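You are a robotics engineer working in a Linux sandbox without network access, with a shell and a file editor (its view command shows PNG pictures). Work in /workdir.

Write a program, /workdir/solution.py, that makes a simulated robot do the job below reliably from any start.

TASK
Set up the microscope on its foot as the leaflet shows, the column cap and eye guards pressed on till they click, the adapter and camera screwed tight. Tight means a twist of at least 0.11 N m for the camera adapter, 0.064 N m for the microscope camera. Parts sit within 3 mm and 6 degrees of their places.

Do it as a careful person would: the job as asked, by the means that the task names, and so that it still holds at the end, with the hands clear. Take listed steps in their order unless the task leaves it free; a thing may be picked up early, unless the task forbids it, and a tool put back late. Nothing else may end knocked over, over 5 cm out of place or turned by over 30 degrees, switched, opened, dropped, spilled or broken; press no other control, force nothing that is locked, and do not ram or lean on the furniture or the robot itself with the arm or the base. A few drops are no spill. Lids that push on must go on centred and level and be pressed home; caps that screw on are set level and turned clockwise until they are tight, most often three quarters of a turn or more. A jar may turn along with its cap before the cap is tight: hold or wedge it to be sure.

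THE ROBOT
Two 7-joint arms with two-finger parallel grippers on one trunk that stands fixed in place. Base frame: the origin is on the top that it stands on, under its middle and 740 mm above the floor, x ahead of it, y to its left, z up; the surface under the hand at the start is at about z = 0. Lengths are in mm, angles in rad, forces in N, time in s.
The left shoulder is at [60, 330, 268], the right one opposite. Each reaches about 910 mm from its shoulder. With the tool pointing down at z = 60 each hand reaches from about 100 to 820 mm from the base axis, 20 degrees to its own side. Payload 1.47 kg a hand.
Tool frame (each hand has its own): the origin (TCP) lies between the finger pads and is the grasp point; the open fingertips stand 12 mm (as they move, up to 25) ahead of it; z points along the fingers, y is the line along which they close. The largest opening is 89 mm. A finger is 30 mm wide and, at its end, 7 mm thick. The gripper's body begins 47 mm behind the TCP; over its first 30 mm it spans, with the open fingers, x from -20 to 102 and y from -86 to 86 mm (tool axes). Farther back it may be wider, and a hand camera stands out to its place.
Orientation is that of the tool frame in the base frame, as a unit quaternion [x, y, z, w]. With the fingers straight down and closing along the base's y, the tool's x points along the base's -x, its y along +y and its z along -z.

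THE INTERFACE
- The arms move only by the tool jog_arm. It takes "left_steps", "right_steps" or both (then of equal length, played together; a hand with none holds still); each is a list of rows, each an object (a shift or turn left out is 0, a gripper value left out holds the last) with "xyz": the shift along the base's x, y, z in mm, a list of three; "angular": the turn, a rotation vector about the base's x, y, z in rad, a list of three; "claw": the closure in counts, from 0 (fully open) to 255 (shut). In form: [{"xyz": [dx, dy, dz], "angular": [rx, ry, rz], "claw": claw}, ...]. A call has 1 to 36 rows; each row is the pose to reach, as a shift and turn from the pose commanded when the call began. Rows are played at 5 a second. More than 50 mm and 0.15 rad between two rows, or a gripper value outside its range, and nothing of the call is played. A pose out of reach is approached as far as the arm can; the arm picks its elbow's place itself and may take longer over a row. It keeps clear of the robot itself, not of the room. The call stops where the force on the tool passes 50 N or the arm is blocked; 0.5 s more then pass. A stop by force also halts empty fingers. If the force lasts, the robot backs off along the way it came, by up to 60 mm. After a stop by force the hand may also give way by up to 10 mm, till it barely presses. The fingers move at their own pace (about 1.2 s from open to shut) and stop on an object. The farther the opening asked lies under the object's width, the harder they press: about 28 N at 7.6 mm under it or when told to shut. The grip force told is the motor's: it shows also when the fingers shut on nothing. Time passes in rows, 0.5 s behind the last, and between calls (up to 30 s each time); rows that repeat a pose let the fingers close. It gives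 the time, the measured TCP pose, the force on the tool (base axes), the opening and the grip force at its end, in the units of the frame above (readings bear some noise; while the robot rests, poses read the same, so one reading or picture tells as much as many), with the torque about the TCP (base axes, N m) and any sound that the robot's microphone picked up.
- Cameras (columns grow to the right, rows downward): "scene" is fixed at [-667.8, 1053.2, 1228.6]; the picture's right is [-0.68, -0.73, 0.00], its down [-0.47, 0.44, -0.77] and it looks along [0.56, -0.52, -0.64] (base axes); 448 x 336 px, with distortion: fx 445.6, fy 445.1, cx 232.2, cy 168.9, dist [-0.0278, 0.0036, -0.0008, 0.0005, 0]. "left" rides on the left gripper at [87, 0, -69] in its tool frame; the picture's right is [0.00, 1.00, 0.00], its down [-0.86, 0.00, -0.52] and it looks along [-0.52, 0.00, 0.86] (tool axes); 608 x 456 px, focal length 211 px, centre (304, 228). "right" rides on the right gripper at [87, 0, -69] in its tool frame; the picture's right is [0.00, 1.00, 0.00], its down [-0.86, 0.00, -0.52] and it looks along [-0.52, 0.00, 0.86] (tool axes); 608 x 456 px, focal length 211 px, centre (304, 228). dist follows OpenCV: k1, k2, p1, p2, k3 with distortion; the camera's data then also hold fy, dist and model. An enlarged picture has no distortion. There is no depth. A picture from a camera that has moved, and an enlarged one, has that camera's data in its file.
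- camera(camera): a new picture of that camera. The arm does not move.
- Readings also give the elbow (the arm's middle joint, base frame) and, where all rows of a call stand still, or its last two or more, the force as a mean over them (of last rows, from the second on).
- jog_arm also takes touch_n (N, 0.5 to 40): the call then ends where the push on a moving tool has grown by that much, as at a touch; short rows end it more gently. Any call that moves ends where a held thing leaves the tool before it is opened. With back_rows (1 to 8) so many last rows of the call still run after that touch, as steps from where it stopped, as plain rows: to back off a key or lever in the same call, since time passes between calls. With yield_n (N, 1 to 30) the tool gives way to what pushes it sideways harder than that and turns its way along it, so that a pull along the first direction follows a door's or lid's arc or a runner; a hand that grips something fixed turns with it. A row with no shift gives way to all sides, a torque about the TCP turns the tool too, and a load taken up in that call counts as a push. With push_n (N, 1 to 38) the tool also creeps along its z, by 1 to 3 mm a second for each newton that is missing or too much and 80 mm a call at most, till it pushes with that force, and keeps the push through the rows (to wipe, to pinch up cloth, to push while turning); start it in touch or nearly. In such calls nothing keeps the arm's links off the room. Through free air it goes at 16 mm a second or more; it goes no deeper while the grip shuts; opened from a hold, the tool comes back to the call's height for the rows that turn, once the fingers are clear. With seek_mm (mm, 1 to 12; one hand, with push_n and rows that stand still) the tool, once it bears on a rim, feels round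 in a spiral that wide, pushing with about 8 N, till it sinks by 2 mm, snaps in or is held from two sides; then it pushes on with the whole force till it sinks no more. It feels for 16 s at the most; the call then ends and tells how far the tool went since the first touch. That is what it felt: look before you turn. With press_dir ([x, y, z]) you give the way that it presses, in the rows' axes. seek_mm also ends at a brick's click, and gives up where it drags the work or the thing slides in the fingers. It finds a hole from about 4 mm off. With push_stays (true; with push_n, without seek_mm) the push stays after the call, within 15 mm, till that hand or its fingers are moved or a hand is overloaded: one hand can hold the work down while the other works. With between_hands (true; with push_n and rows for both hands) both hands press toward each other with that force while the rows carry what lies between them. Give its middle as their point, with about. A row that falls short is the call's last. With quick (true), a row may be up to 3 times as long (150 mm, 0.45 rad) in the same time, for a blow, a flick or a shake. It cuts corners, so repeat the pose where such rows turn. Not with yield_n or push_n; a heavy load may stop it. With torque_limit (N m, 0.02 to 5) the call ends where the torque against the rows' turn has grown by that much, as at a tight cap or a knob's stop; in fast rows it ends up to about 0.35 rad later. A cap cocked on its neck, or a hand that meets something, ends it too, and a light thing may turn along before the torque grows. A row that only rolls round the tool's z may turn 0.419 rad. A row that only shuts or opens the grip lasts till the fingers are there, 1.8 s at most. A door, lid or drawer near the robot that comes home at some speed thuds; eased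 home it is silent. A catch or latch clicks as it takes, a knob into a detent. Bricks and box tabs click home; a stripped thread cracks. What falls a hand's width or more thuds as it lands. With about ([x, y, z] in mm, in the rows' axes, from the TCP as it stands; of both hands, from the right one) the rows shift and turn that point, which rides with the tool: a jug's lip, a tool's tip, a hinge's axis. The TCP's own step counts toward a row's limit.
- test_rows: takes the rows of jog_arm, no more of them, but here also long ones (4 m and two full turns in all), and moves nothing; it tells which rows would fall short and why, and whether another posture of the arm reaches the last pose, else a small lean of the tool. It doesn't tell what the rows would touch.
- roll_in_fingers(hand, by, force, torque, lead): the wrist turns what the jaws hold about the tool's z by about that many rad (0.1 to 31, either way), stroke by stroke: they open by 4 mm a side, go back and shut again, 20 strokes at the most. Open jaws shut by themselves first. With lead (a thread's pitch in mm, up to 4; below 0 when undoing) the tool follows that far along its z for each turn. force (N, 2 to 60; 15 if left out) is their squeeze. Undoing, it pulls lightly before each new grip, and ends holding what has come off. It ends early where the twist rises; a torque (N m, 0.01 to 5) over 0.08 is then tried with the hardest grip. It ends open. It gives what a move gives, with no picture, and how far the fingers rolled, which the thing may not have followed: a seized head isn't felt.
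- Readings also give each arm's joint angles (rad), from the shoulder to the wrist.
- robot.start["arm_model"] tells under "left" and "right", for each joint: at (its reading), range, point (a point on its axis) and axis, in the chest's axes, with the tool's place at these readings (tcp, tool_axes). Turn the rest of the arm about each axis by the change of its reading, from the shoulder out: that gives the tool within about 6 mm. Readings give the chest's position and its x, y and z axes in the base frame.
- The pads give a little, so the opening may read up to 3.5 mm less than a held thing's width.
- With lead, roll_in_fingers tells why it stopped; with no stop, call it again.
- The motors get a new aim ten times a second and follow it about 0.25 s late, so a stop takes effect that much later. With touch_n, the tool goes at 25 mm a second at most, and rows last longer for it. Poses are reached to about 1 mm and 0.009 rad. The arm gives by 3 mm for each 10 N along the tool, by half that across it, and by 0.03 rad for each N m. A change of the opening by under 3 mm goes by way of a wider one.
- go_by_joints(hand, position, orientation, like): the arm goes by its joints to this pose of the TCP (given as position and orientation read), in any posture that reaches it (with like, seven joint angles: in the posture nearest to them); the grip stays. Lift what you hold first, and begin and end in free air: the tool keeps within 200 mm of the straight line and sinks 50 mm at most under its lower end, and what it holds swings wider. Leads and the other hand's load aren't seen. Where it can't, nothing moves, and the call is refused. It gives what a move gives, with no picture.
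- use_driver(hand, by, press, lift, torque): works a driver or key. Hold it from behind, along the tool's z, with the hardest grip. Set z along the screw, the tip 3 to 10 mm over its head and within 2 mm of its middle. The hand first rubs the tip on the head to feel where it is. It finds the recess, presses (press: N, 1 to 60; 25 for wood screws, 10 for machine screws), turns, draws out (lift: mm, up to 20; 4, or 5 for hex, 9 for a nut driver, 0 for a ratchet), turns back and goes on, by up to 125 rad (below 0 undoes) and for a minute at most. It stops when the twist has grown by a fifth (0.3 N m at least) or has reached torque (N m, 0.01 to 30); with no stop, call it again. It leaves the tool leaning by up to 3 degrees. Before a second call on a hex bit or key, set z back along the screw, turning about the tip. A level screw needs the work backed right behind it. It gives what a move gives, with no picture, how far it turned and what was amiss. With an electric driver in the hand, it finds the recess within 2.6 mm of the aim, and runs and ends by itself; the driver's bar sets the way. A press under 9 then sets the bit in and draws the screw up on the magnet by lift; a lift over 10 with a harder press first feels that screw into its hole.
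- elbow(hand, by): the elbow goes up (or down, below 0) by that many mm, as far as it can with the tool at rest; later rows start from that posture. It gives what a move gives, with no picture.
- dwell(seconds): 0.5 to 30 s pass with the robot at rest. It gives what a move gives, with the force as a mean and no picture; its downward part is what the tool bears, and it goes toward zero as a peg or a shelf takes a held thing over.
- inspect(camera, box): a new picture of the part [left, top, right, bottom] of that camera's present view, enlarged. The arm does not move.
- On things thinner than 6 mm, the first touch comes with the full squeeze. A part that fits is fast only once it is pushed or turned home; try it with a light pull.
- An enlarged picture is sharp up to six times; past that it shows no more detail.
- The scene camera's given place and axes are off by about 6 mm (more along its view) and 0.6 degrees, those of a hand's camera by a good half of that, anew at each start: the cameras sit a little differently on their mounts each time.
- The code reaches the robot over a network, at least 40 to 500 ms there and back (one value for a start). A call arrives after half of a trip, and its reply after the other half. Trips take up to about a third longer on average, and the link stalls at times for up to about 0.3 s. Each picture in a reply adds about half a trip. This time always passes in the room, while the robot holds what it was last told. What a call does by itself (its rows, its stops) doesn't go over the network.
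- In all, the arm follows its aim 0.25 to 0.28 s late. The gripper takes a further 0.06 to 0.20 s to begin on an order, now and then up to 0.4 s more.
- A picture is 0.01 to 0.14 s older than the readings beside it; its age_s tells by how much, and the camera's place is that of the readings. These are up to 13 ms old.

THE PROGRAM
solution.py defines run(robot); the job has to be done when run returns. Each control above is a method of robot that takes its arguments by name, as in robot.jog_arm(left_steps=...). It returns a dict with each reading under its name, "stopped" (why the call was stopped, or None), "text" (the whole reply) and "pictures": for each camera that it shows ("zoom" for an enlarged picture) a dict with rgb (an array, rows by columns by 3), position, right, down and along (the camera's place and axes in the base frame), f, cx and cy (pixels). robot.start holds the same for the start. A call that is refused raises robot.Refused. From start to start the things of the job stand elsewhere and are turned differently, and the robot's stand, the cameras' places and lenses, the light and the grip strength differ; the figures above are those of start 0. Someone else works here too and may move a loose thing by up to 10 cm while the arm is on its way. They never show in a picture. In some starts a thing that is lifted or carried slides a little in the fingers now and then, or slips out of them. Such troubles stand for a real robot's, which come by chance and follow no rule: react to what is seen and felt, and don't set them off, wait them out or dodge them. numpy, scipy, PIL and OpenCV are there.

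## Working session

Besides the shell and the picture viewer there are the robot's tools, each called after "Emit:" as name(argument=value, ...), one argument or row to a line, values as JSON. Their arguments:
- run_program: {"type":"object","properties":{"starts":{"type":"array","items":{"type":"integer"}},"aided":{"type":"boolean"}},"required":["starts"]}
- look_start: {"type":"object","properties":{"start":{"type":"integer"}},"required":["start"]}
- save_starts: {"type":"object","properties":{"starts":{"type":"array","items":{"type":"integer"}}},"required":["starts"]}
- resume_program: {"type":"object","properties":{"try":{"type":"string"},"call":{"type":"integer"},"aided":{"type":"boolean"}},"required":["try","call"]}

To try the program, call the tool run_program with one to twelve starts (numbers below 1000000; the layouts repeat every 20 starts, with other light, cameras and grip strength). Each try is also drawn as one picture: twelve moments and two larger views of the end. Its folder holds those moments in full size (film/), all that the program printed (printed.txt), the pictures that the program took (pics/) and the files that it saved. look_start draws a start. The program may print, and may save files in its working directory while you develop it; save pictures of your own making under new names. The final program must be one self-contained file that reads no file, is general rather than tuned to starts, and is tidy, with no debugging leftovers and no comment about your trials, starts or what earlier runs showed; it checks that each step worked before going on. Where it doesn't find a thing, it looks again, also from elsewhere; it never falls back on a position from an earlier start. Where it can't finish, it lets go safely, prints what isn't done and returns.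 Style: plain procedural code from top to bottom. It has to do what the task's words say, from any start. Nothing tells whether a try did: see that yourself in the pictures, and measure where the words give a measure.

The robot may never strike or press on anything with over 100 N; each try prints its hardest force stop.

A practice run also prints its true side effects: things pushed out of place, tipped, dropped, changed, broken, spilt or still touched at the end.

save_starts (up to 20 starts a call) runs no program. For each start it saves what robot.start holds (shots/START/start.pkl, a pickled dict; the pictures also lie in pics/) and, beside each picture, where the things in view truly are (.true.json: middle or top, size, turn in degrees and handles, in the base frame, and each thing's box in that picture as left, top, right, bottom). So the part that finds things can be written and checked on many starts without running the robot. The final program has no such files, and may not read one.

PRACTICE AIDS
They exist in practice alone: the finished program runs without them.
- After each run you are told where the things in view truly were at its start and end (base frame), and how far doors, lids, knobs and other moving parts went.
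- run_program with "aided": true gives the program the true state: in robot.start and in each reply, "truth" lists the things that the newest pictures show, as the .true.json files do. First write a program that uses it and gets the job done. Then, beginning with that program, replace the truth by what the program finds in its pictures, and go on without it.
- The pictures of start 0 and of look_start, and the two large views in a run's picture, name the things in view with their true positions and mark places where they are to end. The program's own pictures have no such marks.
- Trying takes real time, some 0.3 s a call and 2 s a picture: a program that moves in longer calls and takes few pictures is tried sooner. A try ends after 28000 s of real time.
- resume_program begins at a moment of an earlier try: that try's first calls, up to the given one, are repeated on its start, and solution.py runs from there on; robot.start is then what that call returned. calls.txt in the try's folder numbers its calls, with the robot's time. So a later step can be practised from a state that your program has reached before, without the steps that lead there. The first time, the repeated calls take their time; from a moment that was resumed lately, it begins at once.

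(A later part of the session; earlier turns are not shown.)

View /workdir/runs/002_start0/film.png

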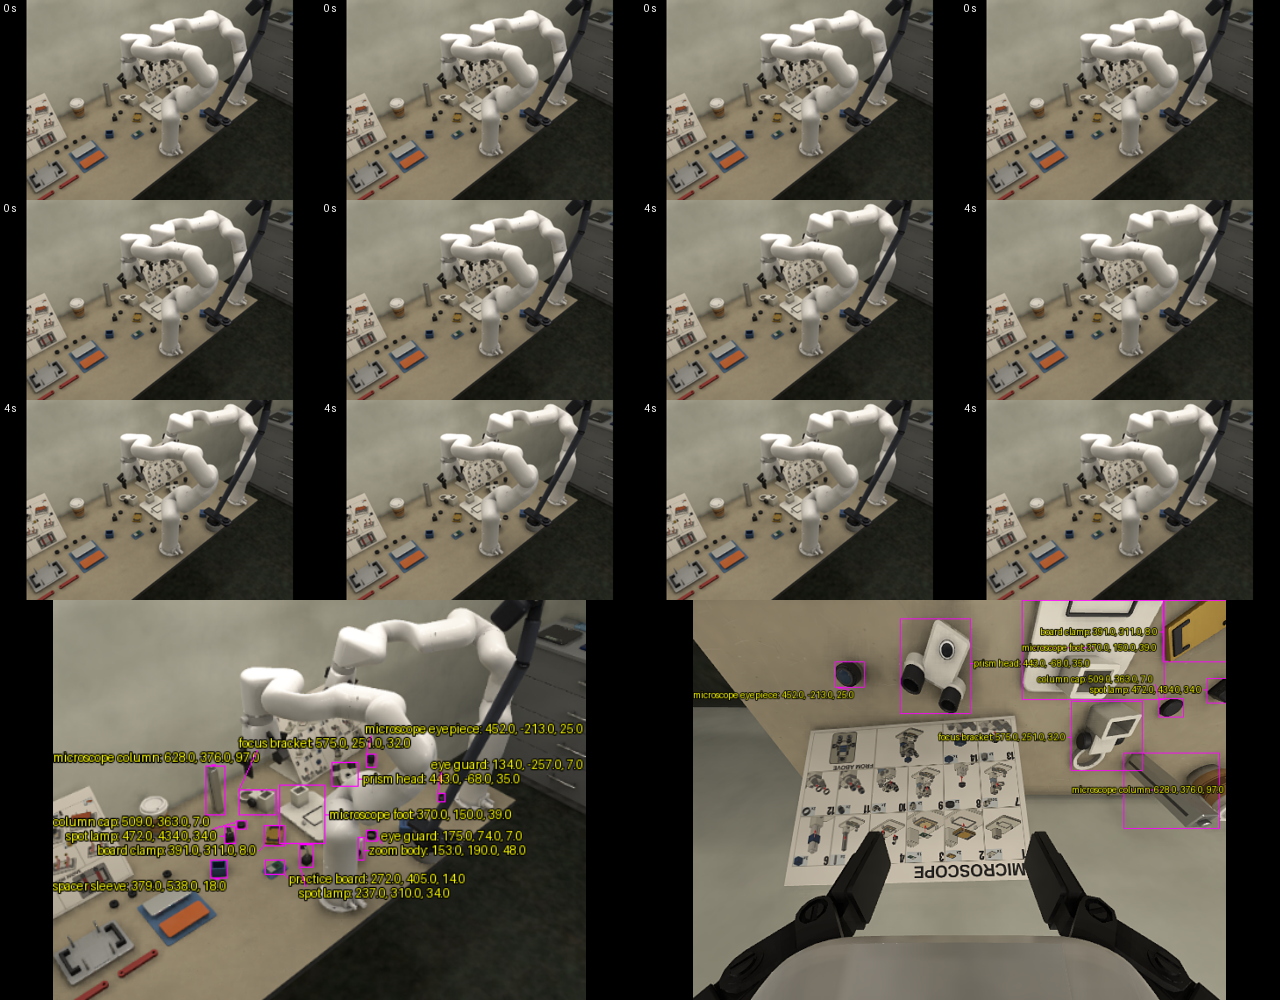

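```bash
cd /workdir; cat > solution.py <<'E'
import numpy as np, json, pickle
from scipy.spatial.transform import Rotation as Rot
from PIL import Image

def pose(r, h):
    return np.array(r[h+'_position'], float), Rot.from_quat(r[h+'_orientation'])

def run(robot):
    st = {'r': robot.start}
    def move(h, p, R):
        p0, R0 = pose(st['r'], h)
        d = np.array(p) - p0
        w = (R * R0.inv()).as_rotvec()
        n = int(max(np.linalg.norm(d)/40, np.linalg.norm(w)/0.13)) + 1
        rows = [dict(xyz=list(d*(i+1)/n), angular=list(w*(i+1)/n)) for i in range(n)]
        st['r'] = robot.jog_arm(**{h+'_steps': rows})
        print(st['r']['text'], list(st['r']['pictures']))
    D = Rot.from_quat([0,1,0,0])
    move('right', [560,-110,340], Rot.from_euler('y',-42,degrees=True)*D)
    r = robot.camera(camera='right')
    big = np.zeros((1520,2432,3),np.uint8)
    for j in range(4):
      for i in range(4):
        x = 101+101.333*i; y = 10+76*j
        r = robot.inspect(camera='right', box=[x,y,x+101.333,y+76])
        z = r['pictures']['zoom']
        print({k:v for k,v in z.items() if k in ('f','cx','cy')}, z['rgb'].shape)
E
```

```text
(no output)
```

Emit:
run_program(
  starts=[0],
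)

```text
start 0: the program ran to its end; ended at 5 s after 18 calls; force stops 0; side effects: none; picture: runs/003_start0/film.png
truly, at the start (base frame, mm): microscope foot middle [370.0, 150.0, 39.0], turned -90.0 degrees; board clamp middle [391.0, 311.0, 8.0], turned -48.0 degrees; practice board middle [272.0, 405.0, 14.0], turned -90.0 degrees; spot lamp middle [237.0, 310.0, 34.0], turned 9.0 degrees; spot lamp middle [472.0, 434.0, 34.0], turned 157.0 degrees; microscope column middle [628.0, 376.0, 97.0], turned 4.0 degrees; spacer sleeve middle [379.0, 538.0, 18.0], turned -127.0 degrees; focus bracket middle [575.0, 251.0, 32.0], turned 100.0 degrees; zoom body middle [153.0, 190.0, 48.0], turned 173.0 degrees; prism head middle [443.0, -68.0, 35.0], turned 63.0 degrees; microscope eyepiece middle [225.0, 5.0, 25.0], turned -176.0 degrees; microscope eyepiece middle [452.0, -213.0, 25.0], turned 121.0 degrees; column cap middle [509.0, 363.0, 7.0], turned -41.0 degrees; eye guard middle [175.0, 74.0, 7.0], turned 180.0 degrees; eye guard middle [134.0, -257.0, 7.0], turned -137.0 degrees; camera adapter middle [341.0, -53.0, 18.0], turned -91.0 degrees
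truly, at the end (base frame, mm): microscope foot middle [370.0, 150.0, 39.0], turned -90.0 degrees; board clamp middle [391.0, 311.0, 8.0], turned -48.0 degrees; practice board middle [272.0, 405.0, 14.0], turned -90.0 degrees; spot lamp middle [237.0, 310.0, 34.0], turned 9.0 degrees; spot lamp middle [472.0, 434.0, 34.0], turned 157.0 degrees; microscope column middle [628.0, 376.0, 97.0], turned 4.0 degrees; spacer sleeve middle [379.0, 538.0, 18.0], turned -127.0 degrees; focus bracket middle [575.0, 251.0, 32.0], turned 100.0 degrees; zoom body middle [153.0, 190.0, 48.0], turned 173.0 degrees; prism head middle [443.0, -68.0, 35.0], turned 63.0 degrees; microscope eyepiece middle [225.0, 5.0, 25.0], turned -176.0 degrees; microscope eyepiece middle [452.0, -213.0, 25.0], turned 121.0 degrees; column cap middle [509.0, 363.0, 7.0], turned -41.0 degrees; eye guard middle [175.0, 74.0, 7.0], turned 180.0 degrees; eye guard middle [134.0, -257.0, 7.0], turned -137.0 degrees; camera adapter middle [341.0, -53.0, 18.0], turned -91.0 degrees
time: 1.8
left_position: [328.9, 373.9, 355.1]
left_orientation: [0.0, 1.0, 0.0, 0.0]
left_ft_force: [1.4, 0.2, 0.5]
left_wrist_torque: [0.02, -0.04, -0.03]
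left_finger_gap: 88.8
left_grasp_force: 0.0
left_joint angles: [-0.887, -0.805, 0.438, 2.255, 0.312, 1.637, 2.59]
left_elbow: [-36.5, 174.6, 507.3]
right_position: [560.5, -110.2, 339.7]
right_orientation: [-0.002, 0.934, 0.001, 0.358]
right_ft_force: [0.8, 0.2, -0.3]
right_wrist_torque: [0.0, -0.01, 0.0]
right_finger_gap: 88.7
right_grasp_force: 0.1
right_joint angles: [0.546, -0.187, -0.058, 2.189, -0.641, 0.56, -2.213]
right_elbow: [58.6, -333.5, 568.2]
right joints allow a turn about the tool's z of: [5.411, -0.873]
chest position: [0.1, -0.0, 267.9]
chest axes: [[1.0, -0.0001, 0.0], [0.0001, 1.0, 0.0], [0.0, 0.0, 1.0]] []
{'f': 1268.7, 'cx': 1218.1, 'cy': 1308.0} (456, 608, 3)
{'f': 1267.9, 'cx': 609.8, 'cy': 1307.3} (456, 608, 3)
{'f': 1268.7, 'cx': 1.9, 'cy': 1308.0} (456, 608, 3)
{'f': 1268.7, 'cx': -605.9, 'cy': 1308.0} (456, 608, 3)
{'f': 1268.7, 'cx': 1218.1, 'cy': 852.0} (456, 608, 3)
{'f': 1267.9, 'cx': 609.8, 'cy': 851.6} (456, 608, 3)
{'f': 1268.7, 'cx': 1.9, 'cy': 852.0} (456, 608, 3)
{'f': 1268.7, 'cx': -605.9, 'cy': 852.0} (456, 608, 3)
{'f': 1268.7, 'cx': 1218.1, 'cy': 396.0} (456, 608, 3)
{'f': 1267.9, 'cx': 609.8, 'cy': 395.9} (456, 608, 3)
{'f': 1268.7, 'cx': 1.9, 'cy': 396.0} (456, 608, 3)
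{'f': 1268.7, 'cx': -605.9, 'cy': 396.0} (456, 608, 3)
{'f': 1268.7, 'cx': 1218.1, 'cy': -60.0} (456, 608, 3)
{'f': 1267.9, 'cx': 609.8, 'cy': -59.8} (456, 608, 3)
{'f': 1268.7, 'cx': 1.9, 'cy': -60.0} (456, 608, 3)
{'f': 1268.7, 'cx': -605.9, 'cy': -60.0} (456, 608, 3)
```

```bash
cd /workdir; python3 - <<'E'
from PIL import Image
W=Image.new('RGB',(608*4,456*4))
for k in range(16):
    W.paste(Image.open(f'runs/003_start0/pics/{k+3:03d}_zoom.png'),(608*(k%4),456*(k//4)))
W=W.rotate(180); W.save('v/leaf.png')
E
```

```text
(no output)
```

View /workdir/v/leaf.png

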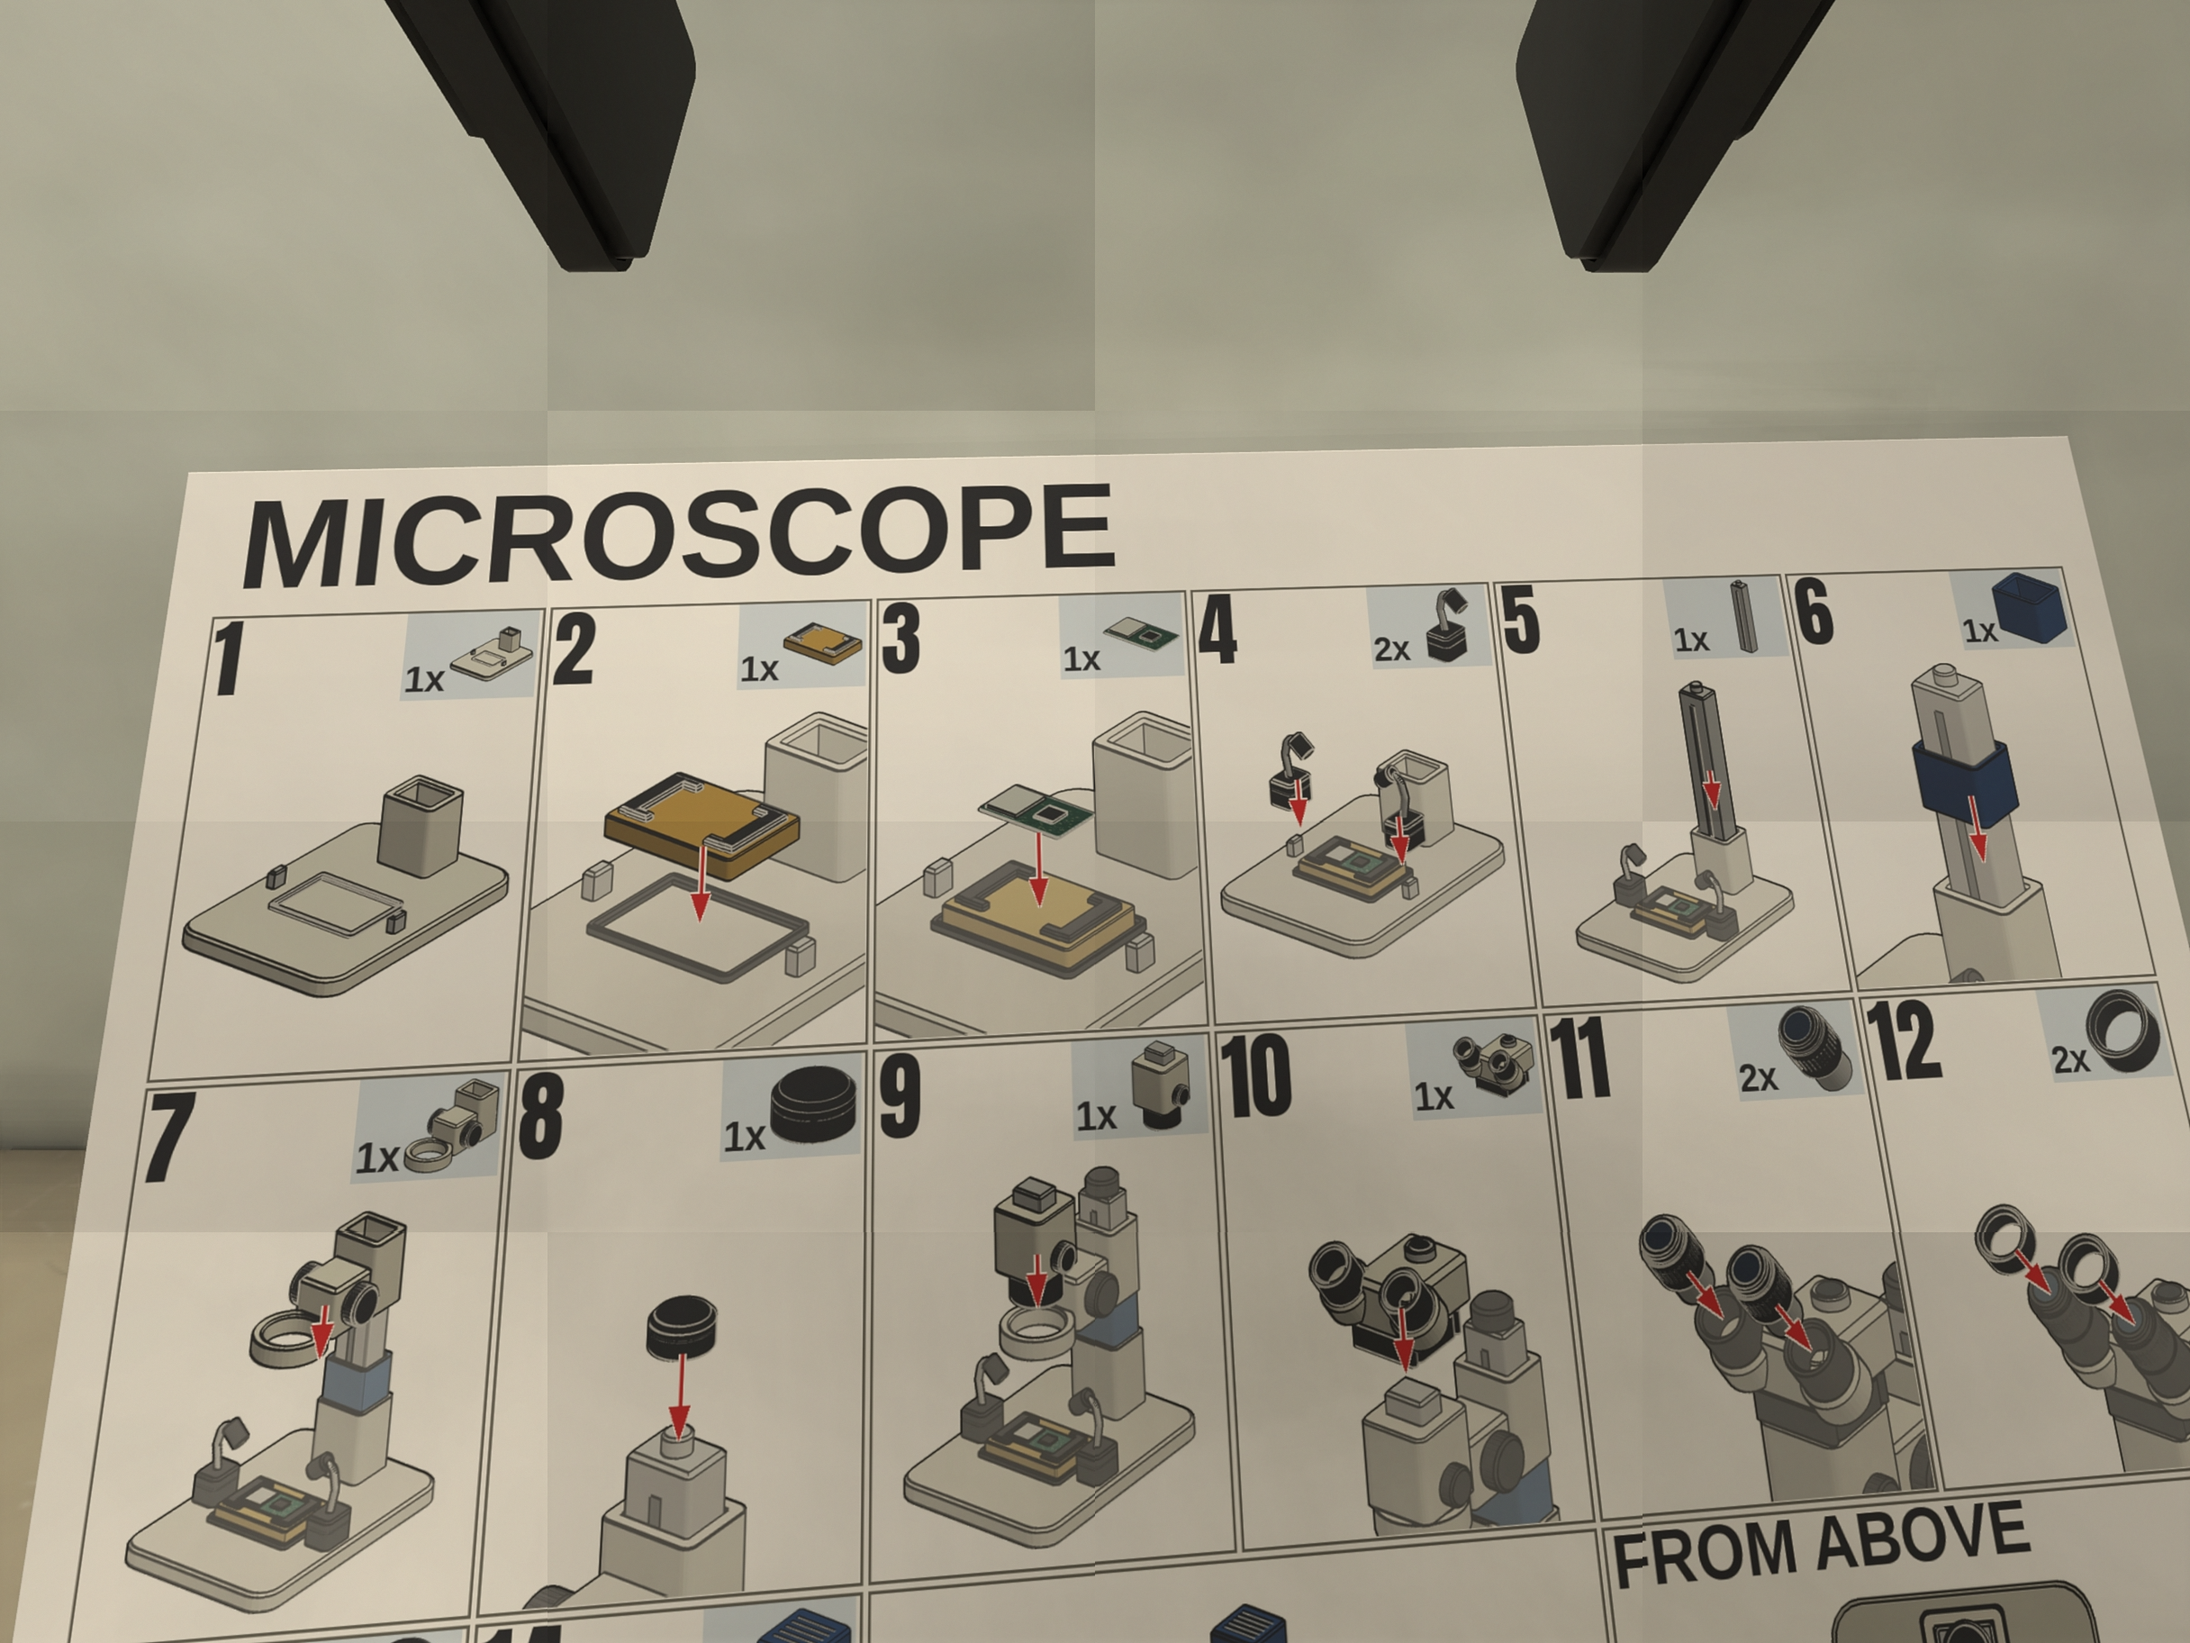

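```bash
cd /workdir; cat > solution.py <<'E'
import numpy as np, json, pickle
from scipy.spatial.transform import Rotation as Rot
from PIL import Image

def pose(r, h):
    return np.array(r[h+'_position'], float), Rot.from_quat(r[h+'_orientation'])

def run(robot):
    st = {'r': robot.start}
    def move(h, p, R):
        p0, R0 = pose(st['r'], h)
        d = np.array(p) - p0
        w = (R * R0.inv()).as_rotvec()
        n = int(max(np.linalg.norm(d)/40, np.linalg.norm(w)/0.13)) + 1
        rows = [dict(xyz=list(d*(i+1)/n), angular=list(w*(i+1)/n)) for i in range(n)]
        st['r'] = robot.jog_arm(**{h+'_steps': rows})
    D = Rot.from_quat([0,1,0,0])
    for y in (-10,-150):
      move('right', [570,y,200], Rot.from_euler('y',-25,degrees=True)*D)
      r = robot.camera(camera='right')
      for j in range(3):
        for i in range(4):
          x = 101+101.333*i; y = 40+76*j
          r = robot.inspect(camera='right', box=[x,y,x+101.333,y+76])
E
```

```text
(no output)
```

Emit:
run_program(
  starts=[0],
  aided=true,
)

```text
start 0: the program ran to its end; ended at 7 s after 28 calls; force stops 0; side effects: none; picture: runs/004_start0/film.png
truly, at the start (base frame, mm): microscope foot middle [370.0, 150.0, 39.0], turned -90.0 degrees; board clamp middle [391.0, 311.0, 8.0], turned -48.0 degrees; practice board middle [272.0, 405.0, 14.0], turned -90.0 degrees; spot lamp middle [237.0, 310.0, 34.0], turned 9.0 degrees; spot lamp middle [472.0, 434.0, 34.0], turned 157.0 degrees; microscope column middle [628.0, 376.0, 97.0], turned 4.0 degrees; spacer sleeve middle [379.0, 538.0, 18.0], turned -127.0 degrees; focus bracket middle [575.0, 251.0, 32.0], turned 100.0 degrees; zoom body middle [153.0, 190.0, 48.0], turned 173.0 degrees;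 prism head middle [443.0, -68.0, 35.0], turned 63.0 degrees; microscope eyepiece middle [225.0, 5.0, 25.0], turned -176.0 degrees; microscope eyepiece middle [452.0, -213.0, 25.0], turned 121.0 degrees; column cap middle [509.0, 363.0, 7.0], turned -41.0 degrees; eye guard middle [175.0, 74.0, 7.0], turned 180.0 degrees; eye guard middle [134.0, -257.0, 7.0], turned -137.0 degrees; camera adapter middle [341.0, -53.0, 18.0], turned -91.0 degrees
truly, at the end (base frame, mm): microscope foot middle [370.0, 150.0, 39.0], turned -90.0 degrees; board clamp middle [391.0, 311.0, 8.0], turned -48.0 degrees; practice board middle [272.0, 405.0, 14.0], turned -90.0 degrees; spot lamp middle [237.0, 310.0, 34.0], turned 9.0 degrees; spot lamp middle [472.0, 434.0, 34.0], turned 157.0 degrees; microscope column middle [628.0, 376.0, 97.0], turned 4.0 degrees; spacer sleeve middle [379.0, 538.0, 18.0], turned -127.0 degrees; focus bracket middle [575.0, 251.0, 32.0], turned 100.0 degrees; zoom body middle [153.0, 190.0, 48.0], turned 173.0 degrees; prism head middle [443.0, -68.0, 35.0], turned 63.0 degrees; microscope eyepiece middle [225.0, 5.0, 25.0], turned -176.0 degrees; microscope eyepiece middle [452.0, -213.0, 25.0], turned 121.0 degrees; column cap middle [509.0, 363.0, 7.0], turned -41.0 degrees; eye guard middle [175.0, 74.0, 7.0], turned 180.0 degrees; eye guard middle [134.0, -257.0, 7.0], turned -137.0 degrees; camera adapter middle [341.0, -53.0, 18.0], turned -91.0 degrees
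```

```bash
cd /workdir; python3 - <<'E'
from PIL import Image
for n,o in (('a',3),('b',17)):
    W=Image.new('RGB',(608*4,456*3))
    for k in range(12):
        W.paste(Image.open(f'runs/004_start0/pics/{k+o:03d}_zoom.png'),(608*(k%4),456*(k//4)))
    W=W.rotate(180); W.save(f'v/leaf{n}.png')
E
```

```text
Traceback (most recent call last):
  File "<stdin>", line 5, in <module>
FileNotFoundError: [Errno 2] No such file or directory: 'runs/004_start0/pics/017_zoom.png'
```

View /workdir/v/leafa.png

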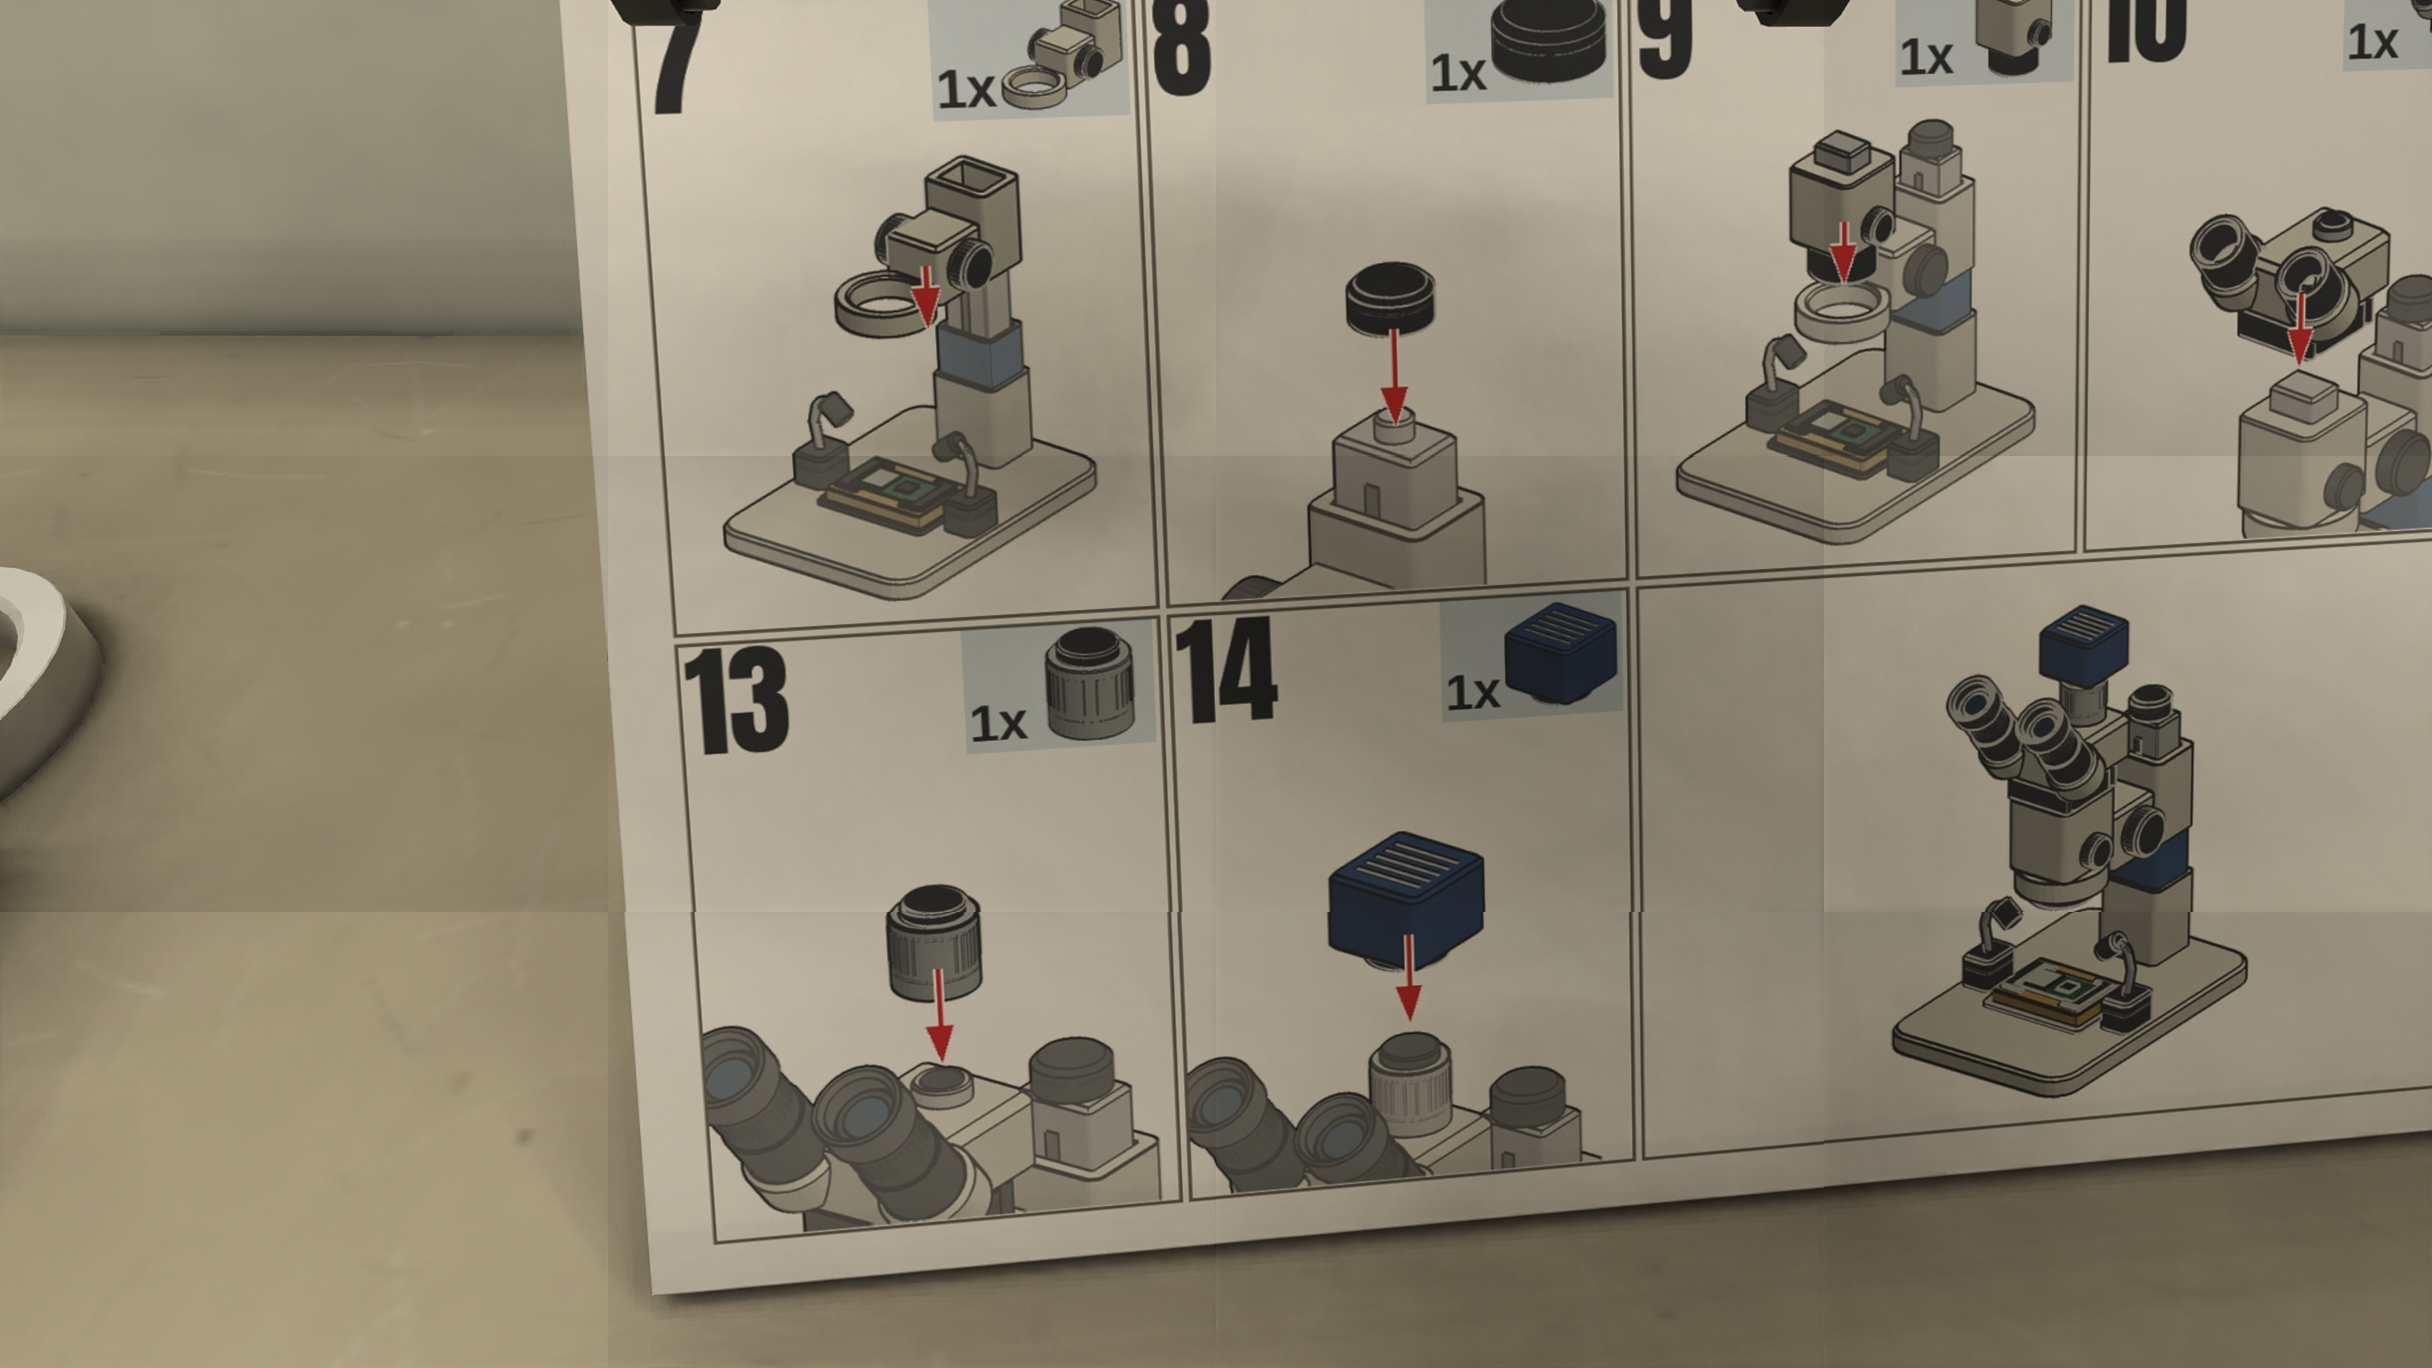

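```bash
cd /workdir; ls runs/004_start0/pics/*.png; cat runs/004_start0/calls.txt | tail -3
```

```text
runs/004_start0/pics/000_left.png
runs/004_start0/pics/000_right.png
runs/004_start0/pics/000_scene.png
runs/004_start0/pics/002_right.png
runs/004_start0/pics/003_zoom.png
runs/004_start0/pics/004_zoom.png
runs/004_start0/pics/005_zoom.png
runs/004_start0/pics/006_zoom.png
runs/004_start0/pics/007_zoom.png
runs/004_start0/pics/008_zoom.png
runs/004_start0/pics/009_zoom.png
runs/004_start0/pics/010_zoom.png
runs/004_start0/pics/011_zoom.png
runs/004_start0/pics/012_zoom.png
runs/004_start0/pics/013_zoom.png
runs/004_start0/pics/014_zoom.png
runs/004_start0/pics/017_right.png
runs/004_start0/pics/018_zoom.png
runs/004_start0/pics/019_zoom.png
runs/004_start0/pics/020_zoom.png
runs/004_start0/pics/021_zoom.png
runs/004_start0/pics/022_zoom.png
runs/004_start0/pics/023_zoom.png
runs/004_start0/pics/024_zoom.png
runs/004_start0/pics/025_zoom.png
runs/004_start0/pics/026_zoom.png
runs/004_start0/pics/027_zoom.png
runs/004_start0/pics/028_zoom.png
runs/004_start0/pics/029_zoom.png
26 7.0 s inspect
27 7.2 s inspect
28 7.4 s inspect
```

```bash
cd /workdir; python3 - <<'E'
from PIL import Image
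for n,o in (('b',18),):
    W=Image.new('RGB',(608*4,456*3))
    for k in range(12):
        W.paste(Image.open(f'runs/004_start0/pics/{k+o:03d}_zoom.png'),(608*(k%4),456*(k//4)))
    W=W.rotate(180).crop((400,0,2200,1368)); W.save(f'v/leaf{n}.png')
E
```

```text
(no output)
```

View /workdir/v/leafb.png

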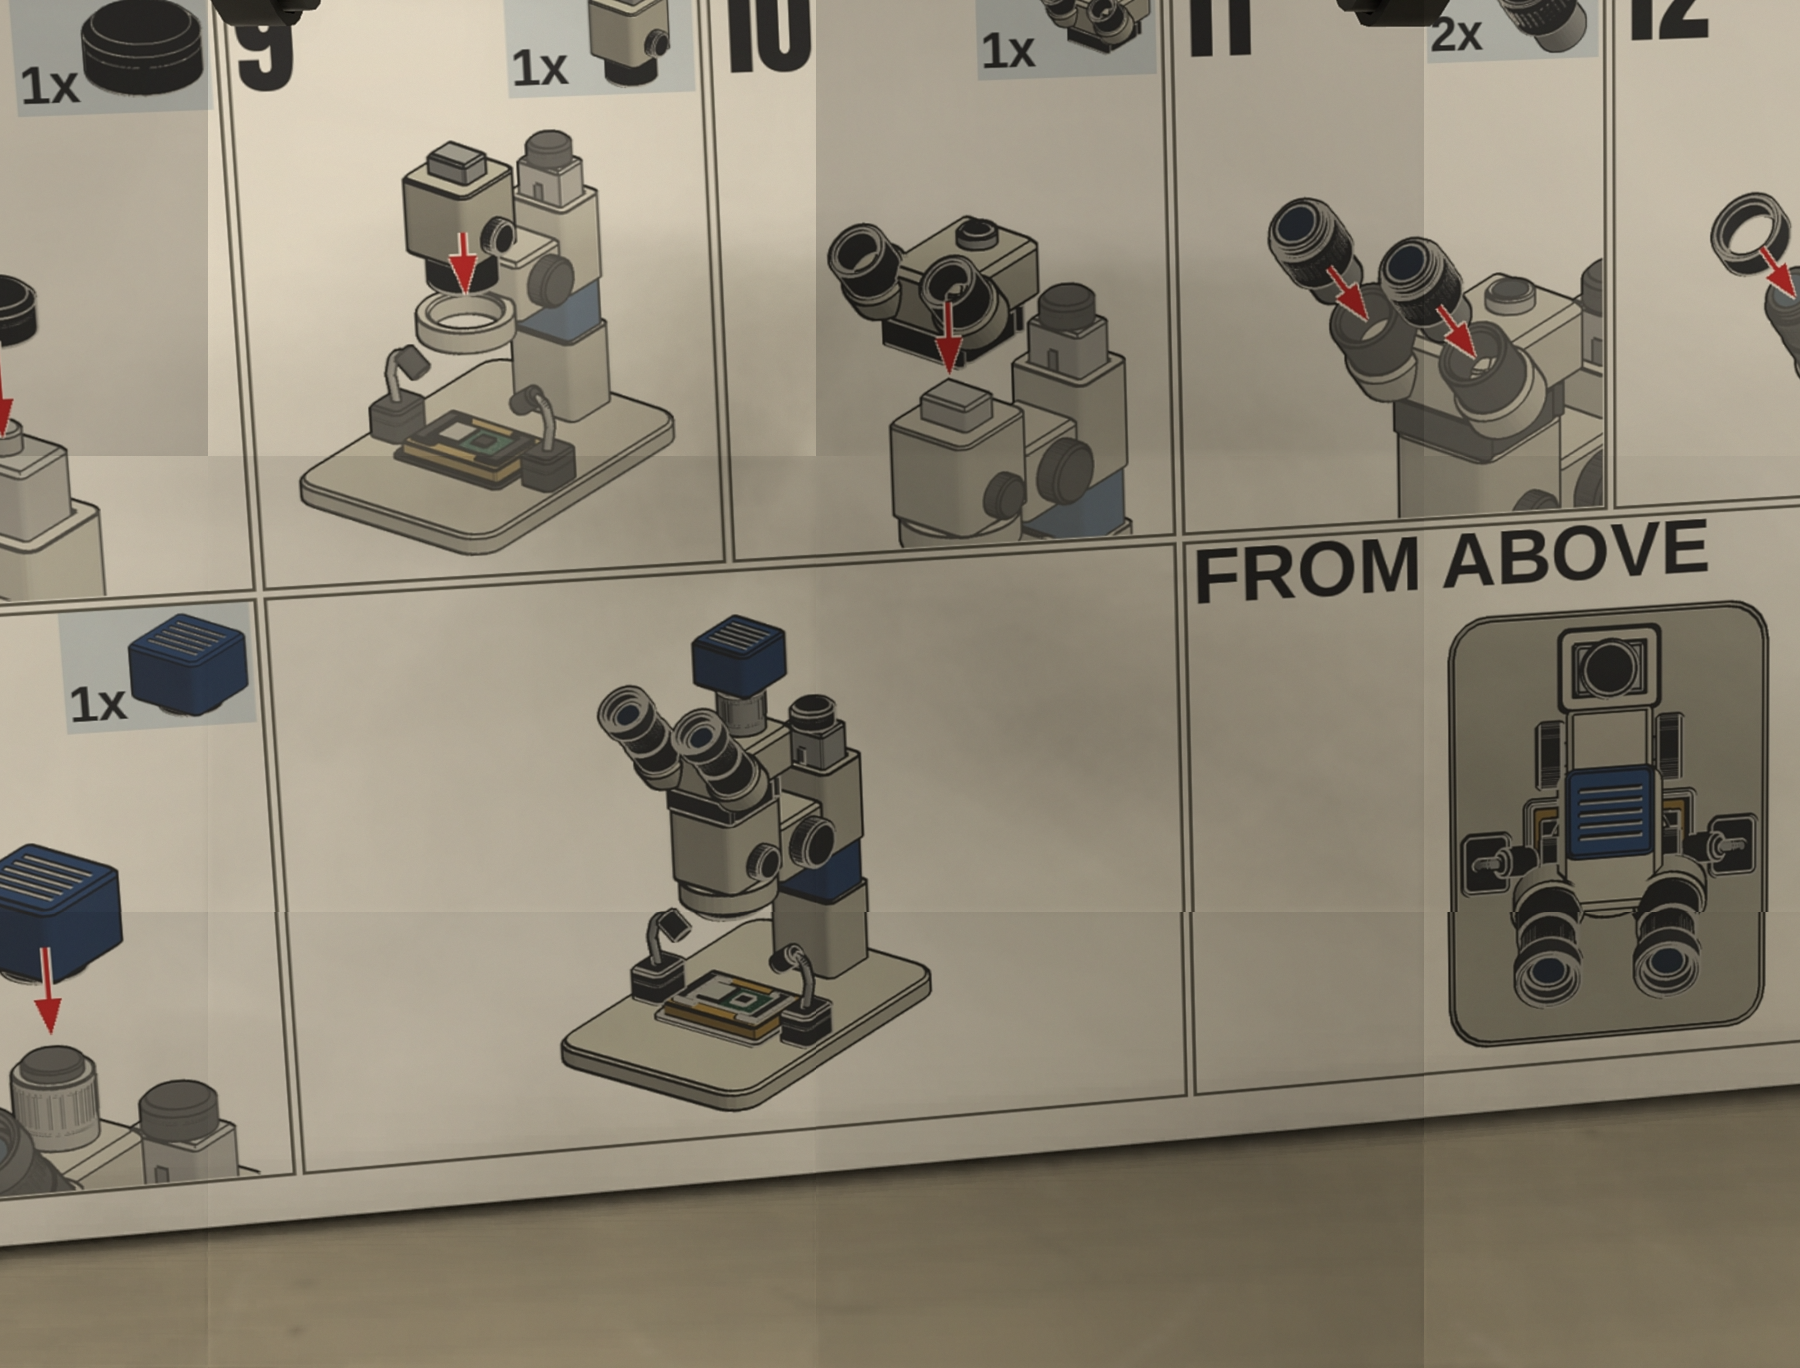

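```bash
cd /workdir; mkdir -p dev; cat > dev/base0.py <<'E'
import numpy as np, json, pickle
from scipy.spatial.transform import Rotation as Rot
DOWN = Rot.from_quat([0,1,0,0])
def Rz(a): return Rot.from_euler('z',a,degrees=True)
class Dev:
    def __init__(s, robot):
        s.robot=robot; s.r=dict(robot.start); s.shots=[]
    def pose(s,h):
        return np.array(s.r[h+'_position'], float), Rot.from_quat(s.r[h+'_orientation'])
    def upd(s,r):
        s.r.update({k:v for k,v in r.items() if k!='pictures'}); return r
    def rows(s,h,p,R,step=45,ang=0.14):
        p0,R0=s.pose(h); d=np.array(p)-p0; w=(R*R0.inv()).as_rotvec()
        n=int(max(np.linalg.norm(d)/step, np.linalg.norm(w)/ang))+1
        return [dict(xyz=list(d*(i+1)/n), angular=list(w*(i+1)/n)) for i in range(n)]
    def move(s,h,p,R,**k):
        return s.upd(s.robot.jog_arm(**{h+'_steps':s.rows(h,p,R)},**k))
    def go(s,h,p,R,**k):
        return s.upd(s.robot.go_by_joints(hand=h,position=list(map(float,p)),orientation=list(R.as_quat()),**k))
    def cam(s,h):
        p,R=s.pose(h)
        return p+R.apply([87,0,-69]), R.apply([0,1,0]), R.apply([-.8557,0,-.5174]), R.apply([-.5174,0,.8557])
    def zoom(s,h,P,rad,tag=None):
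        c,r,d,a=s.cam(h); v=np.array(P)-c
        f=s.robot.start['pictures'][h]['f']
        u=304+f*(v@r)/(v@a); w=228+f*(v@d)/(v@a); hh=max(38,f*rad/(v@a)); hh=min(hh,228); hw=hh*4/3
        u=np.clip(u,hw,608-hw); w=np.clip(w,hh,456-hh)
        rep=s.robot.inspect(camera=h,box=[u-hw,w-hh,u+hw,w+hh])
        z=dict(rep['pictures']['zoom']); z.update(tag=tag,hand=h,tcp=s.pose(h)[0],quat=s.pose(h)[1].as_quat())
        s.shots.append(z); return z
    def snap(s,h,tag=None):
        z=dict(s.robot.camera(camera=h)['pictures'][h]); z.update(tag=tag,hand=h,tcp=s.pose(h)[0],quat=s.pose(h)[1].as_quat())
        s.shots.append(z); return z
    def save(s,name='shots.pkl'):
        pickle.dump(s.shots,open(name,'wb'))
E
cat dev/base0.py - > solution.py <<'E'
def run(robot):
    d=Dev(robot)
    print(json.dumps(robot.start['truth'][0]))
    r=robot.test_rows(right_steps=[dict(xyz=[0,0,-100]),dict(xyz=[500,0,-100]),dict(xyz=[0,0,0],angular=[0,0,2.0])]); print(r)
    r=robot.test_rows(right_steps=[dict(xyz=[0,-100,-100])]); print(r)
    r=robot.test_rows(right_steps=[dict(angular=[0,0,1.5])]); print(r)
    r=robot.test_rows(right_steps=[dict(angular=[0,0,-3]),dict(angular=[0,0,-5])]); print(r)
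    r=robot.test_rows(right_steps=[dict(xyz=[-130,300,0])]); print(r)
    r=d.go('right',[300,-200,300],Rz(-120)*DOWN); print(r)
    r=d.go('right',[300,-200,300],Rz(120)*DOWN); print(r)
    r=d.upd(robot.elbow(hand='right',by=50)); print(r['text'])
    r=d.upd(robot.dwell(seconds=1)); print(r['text'])
    d.snap('right'); 
    r=robot.jog_arm(right_steps=[dict(claw=128)]); print(r['text'])
    d.snap('right'); 
    for c in (0,32,64,96,128,160,192,224,255):
        r=robot.jog_arm(right_steps=[dict(claw=c)]); print(c,r['right_finger_gap'],r['time'],r['right_grasp_force'])
    d.snap('right'); 
    d.save()
E
```

```text
(no output)
```

Emit:
run_program(
  starts=[0],
  aided=true,
)

```text
start 0: the program ran to its end; ended at 22 s after 22 calls; force stops 0; side effects: none; picture: runs/005_start0/film.png
truly, at the start (base frame, mm): microscope foot middle [370.0, 150.0, 39.0], turned -90.0 degrees; board clamp middle [391.0, 311.0, 8.0], turned -48.0 degrees; practice board middle [272.0, 405.0, 14.0], turned -90.0 degrees; spot lamp middle [237.0, 310.0, 34.0], turned 9.0 degrees; spot lamp middle [472.0, 434.0, 34.0], turned 157.0 degrees; microscope column middle [628.0, 376.0, 97.0], turned 4.0 degrees; spacer sleeve middle [379.0, 538.0, 18.0], turned -127.0 degrees; focus bracket middle [575.0, 251.0, 32.0], turned 100.0 degrees; zoom body middle [153.0, 190.0, 48.0], turned 173.0 degrees; prism head middle [443.0, -68.0, 35.0], turned 63.0 degrees; microscope eyepiece middle [225.0, 5.0, 25.0], turned -176.0 degrees; microscope eyepiece middle [452.0, -213.0, 25.0], turned 121.0 degrees; column cap middle [509.0, 363.0, 7.0], turned -41.0 degrees; eye guard middle [175.0, 74.0, 7.0], turned 180.0 degrees; eye guard middle [134.0,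 -257.0, 7.0], turned -137.0 degrees; camera adapter middle [341.0, -53.0, 18.0], turned -91.0 degrees
truly, at the end (base frame, mm): microscope foot middle [370.0, 150.0, 39.0], turned -90.0 degrees; board clamp middle [391.0, 311.0, 8.0], turned -48.0 degrees; practice board middle [272.0, 405.0, 14.0], turned -90.0 degrees; spot lamp middle [237.0, 310.0, 34.0], turned 9.0 degrees; spot lamp middle [472.0, 434.0, 34.0], turned 157.0 degrees; microscope column middle [628.0, 376.0, 97.0], turned 4.0 degrees; spacer sleeve middle [379.0, 538.0, 18.0], turned -127.0 degrees; focus bracket middle [575.0, 251.0, 32.0], turned 100.0 degrees; zoom body middle [153.0, 190.0, 48.0], turned 173.0 degrees; prism head middle [443.0, -68.0, 35.0], turned 63.0 degrees; microscope eyepiece middle [225.0, 5.0, 25.0], turned -176.0 degrees; microscope eyepiece middle [452.0, -213.0, 25.0], turned 121.0 degrees; column cap middle [509.0, 363.0, 7.0], turned -41.0 degrees; eye guard middle [175.0, 74.0, 7.0], turned 180.0 degrees; eye guard middle [134.0, -257.0, 7.0], turned -137.0 degrees; camera adapter middle [341.0, -53.0, 18.0], turned -91.0 degrees
, 373.9, 355.1]
left_orientation: [0.0, 1.0, 0.0, 0.0]
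left_ft_force: [0.4, -0.1, 0.1]
left_wrist_torque: [0.0, -0.02, 0.0]
left_finger_gap: 88.8
left_grasp_force: 0.1
left_joint angles: [-0.887, -0.805, 0.438, 2.255, 0.311, 1.637, 2.59]
left_elbow: [-37.3, 181.9, 505.0]
right_position: [300.0, -200.5, 300.2]
right_orientation: [0.867, -0.499, 0.0, 0.001]
right_ft_force: [-0.1, 0.5, 0.5]
right_wrist_torque: [0.02, 0.02, -0.02]
right_finger_gap: 88.7
right_grasp_force: 0.0
right_joint angles: [0.374, -0.721, 0.087, 2.443, 0.058, 1.421, 1.477]
right_elbow: [-85.3, -381.1, 522.3]
chest position: [0.1, -0.0, 267.9]
chest axes: [[1.0, 0.0001, 0.0], [-0.0001, 1.0, 0.0], [0.0, 0.0, 1.0]]
time: 9.1
left_position: [328.9, 373.9, 355.1]
left_orientation: [0.0, 1.0, 0.0, 0.0]
left_ft_force: [-0.2, -0.4, -0.9]
left_mean force: [-0.04, 0.22, 0.09]
left_wrist_torque: [0.02, 0.0, 0.01]
left_finger_gap: 88.8
left_grasp_force: 0.2
left_joint angles: [-0.887, -0.805, 0.438, 2.255, 0.311, 1.637, 2.59]
left_elbow: [-37.7, 179.3, 504.9]
right_position: [300.0, -200.4, 300.2]
right_orientation: [0.867, -0.499, 0.0, 0.001]
right_ft_force: [-0.1, -1.1, -0.7]
right_mean force: [-0.04, -0.09, -0.08]
right_wrist_torque: [0.01, 0.01, -0.04]
right_finger_gap: 88.7
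right_grasp_force: 0.1
right_joint angles: [0.372, -0.723, 0.089, 2.443, 0.059, 1.421, 1.475]
right_elbow: [-85.0, -384.0, 521.7]
chest position: [0.1, -0.0, 267.9]
chest axes: [[1.0, 0.0, 0.0], [0.0, 1.0, 0.0], [0.0, 0.0, 1.0]]
time: 10.9
left_position: [328.9, 373.9, 355.1]
left_orientation: [0.0, 1.0, 0.0, 0.0]
left_ft_force: [-0.1, -0.2, -1.1]
left_mean force: [0.05, -0.06, 0.0]
left_wrist_torque: [0.03, 0.0, 0.0]
left_finger_gap: 88.8
left_grasp_force: 0.0
left_joint angles: [-0.887, -0.805, 0.438, 2.255, 0.311, 1.637, 2.59]
left_elbow: [-35.6, 177.1, 504.2]
right_position: [300.0, -200.5, 300.1]
right_orientation: [0.867, -0.499, 0.0, 0.001]
right_ft_force: [-1.0, -0.4, 0.5]
right_mean force: [-0.13, -0.22, -0.07]
right_wrist_torque: [-0.01, -0.04, 0.0]
right_finger_gap: 43.9
right_grasp_force: 0.1
right_joint angles: [0.372, -0.723, 0.089, 2.443, 0.059, 1.421, 1.475]
right_elbow: [-85.0, -384.0, 521.7]
right joints allow a turn about the tool's z of: [2.269, -6.283]
chest position: [0.1, -0.0, 267.9]
chest axes: [[1.0, 0.0, 0.0], [0.0, 1.0, 0.0], [0.0, 0.0, 1.0]]
0 89.0 12.7 0.0
32 77.8 13.7 0.2
64 66.7 14.7 0.0
96 55.5 15.9 0.0
128 44.8 17.1 0.1
160 33.4 18.4 0.0
192 21.7 19.6 0.1
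224 10.7 20.6 0.1
255 0.1 21.6 23.0
```

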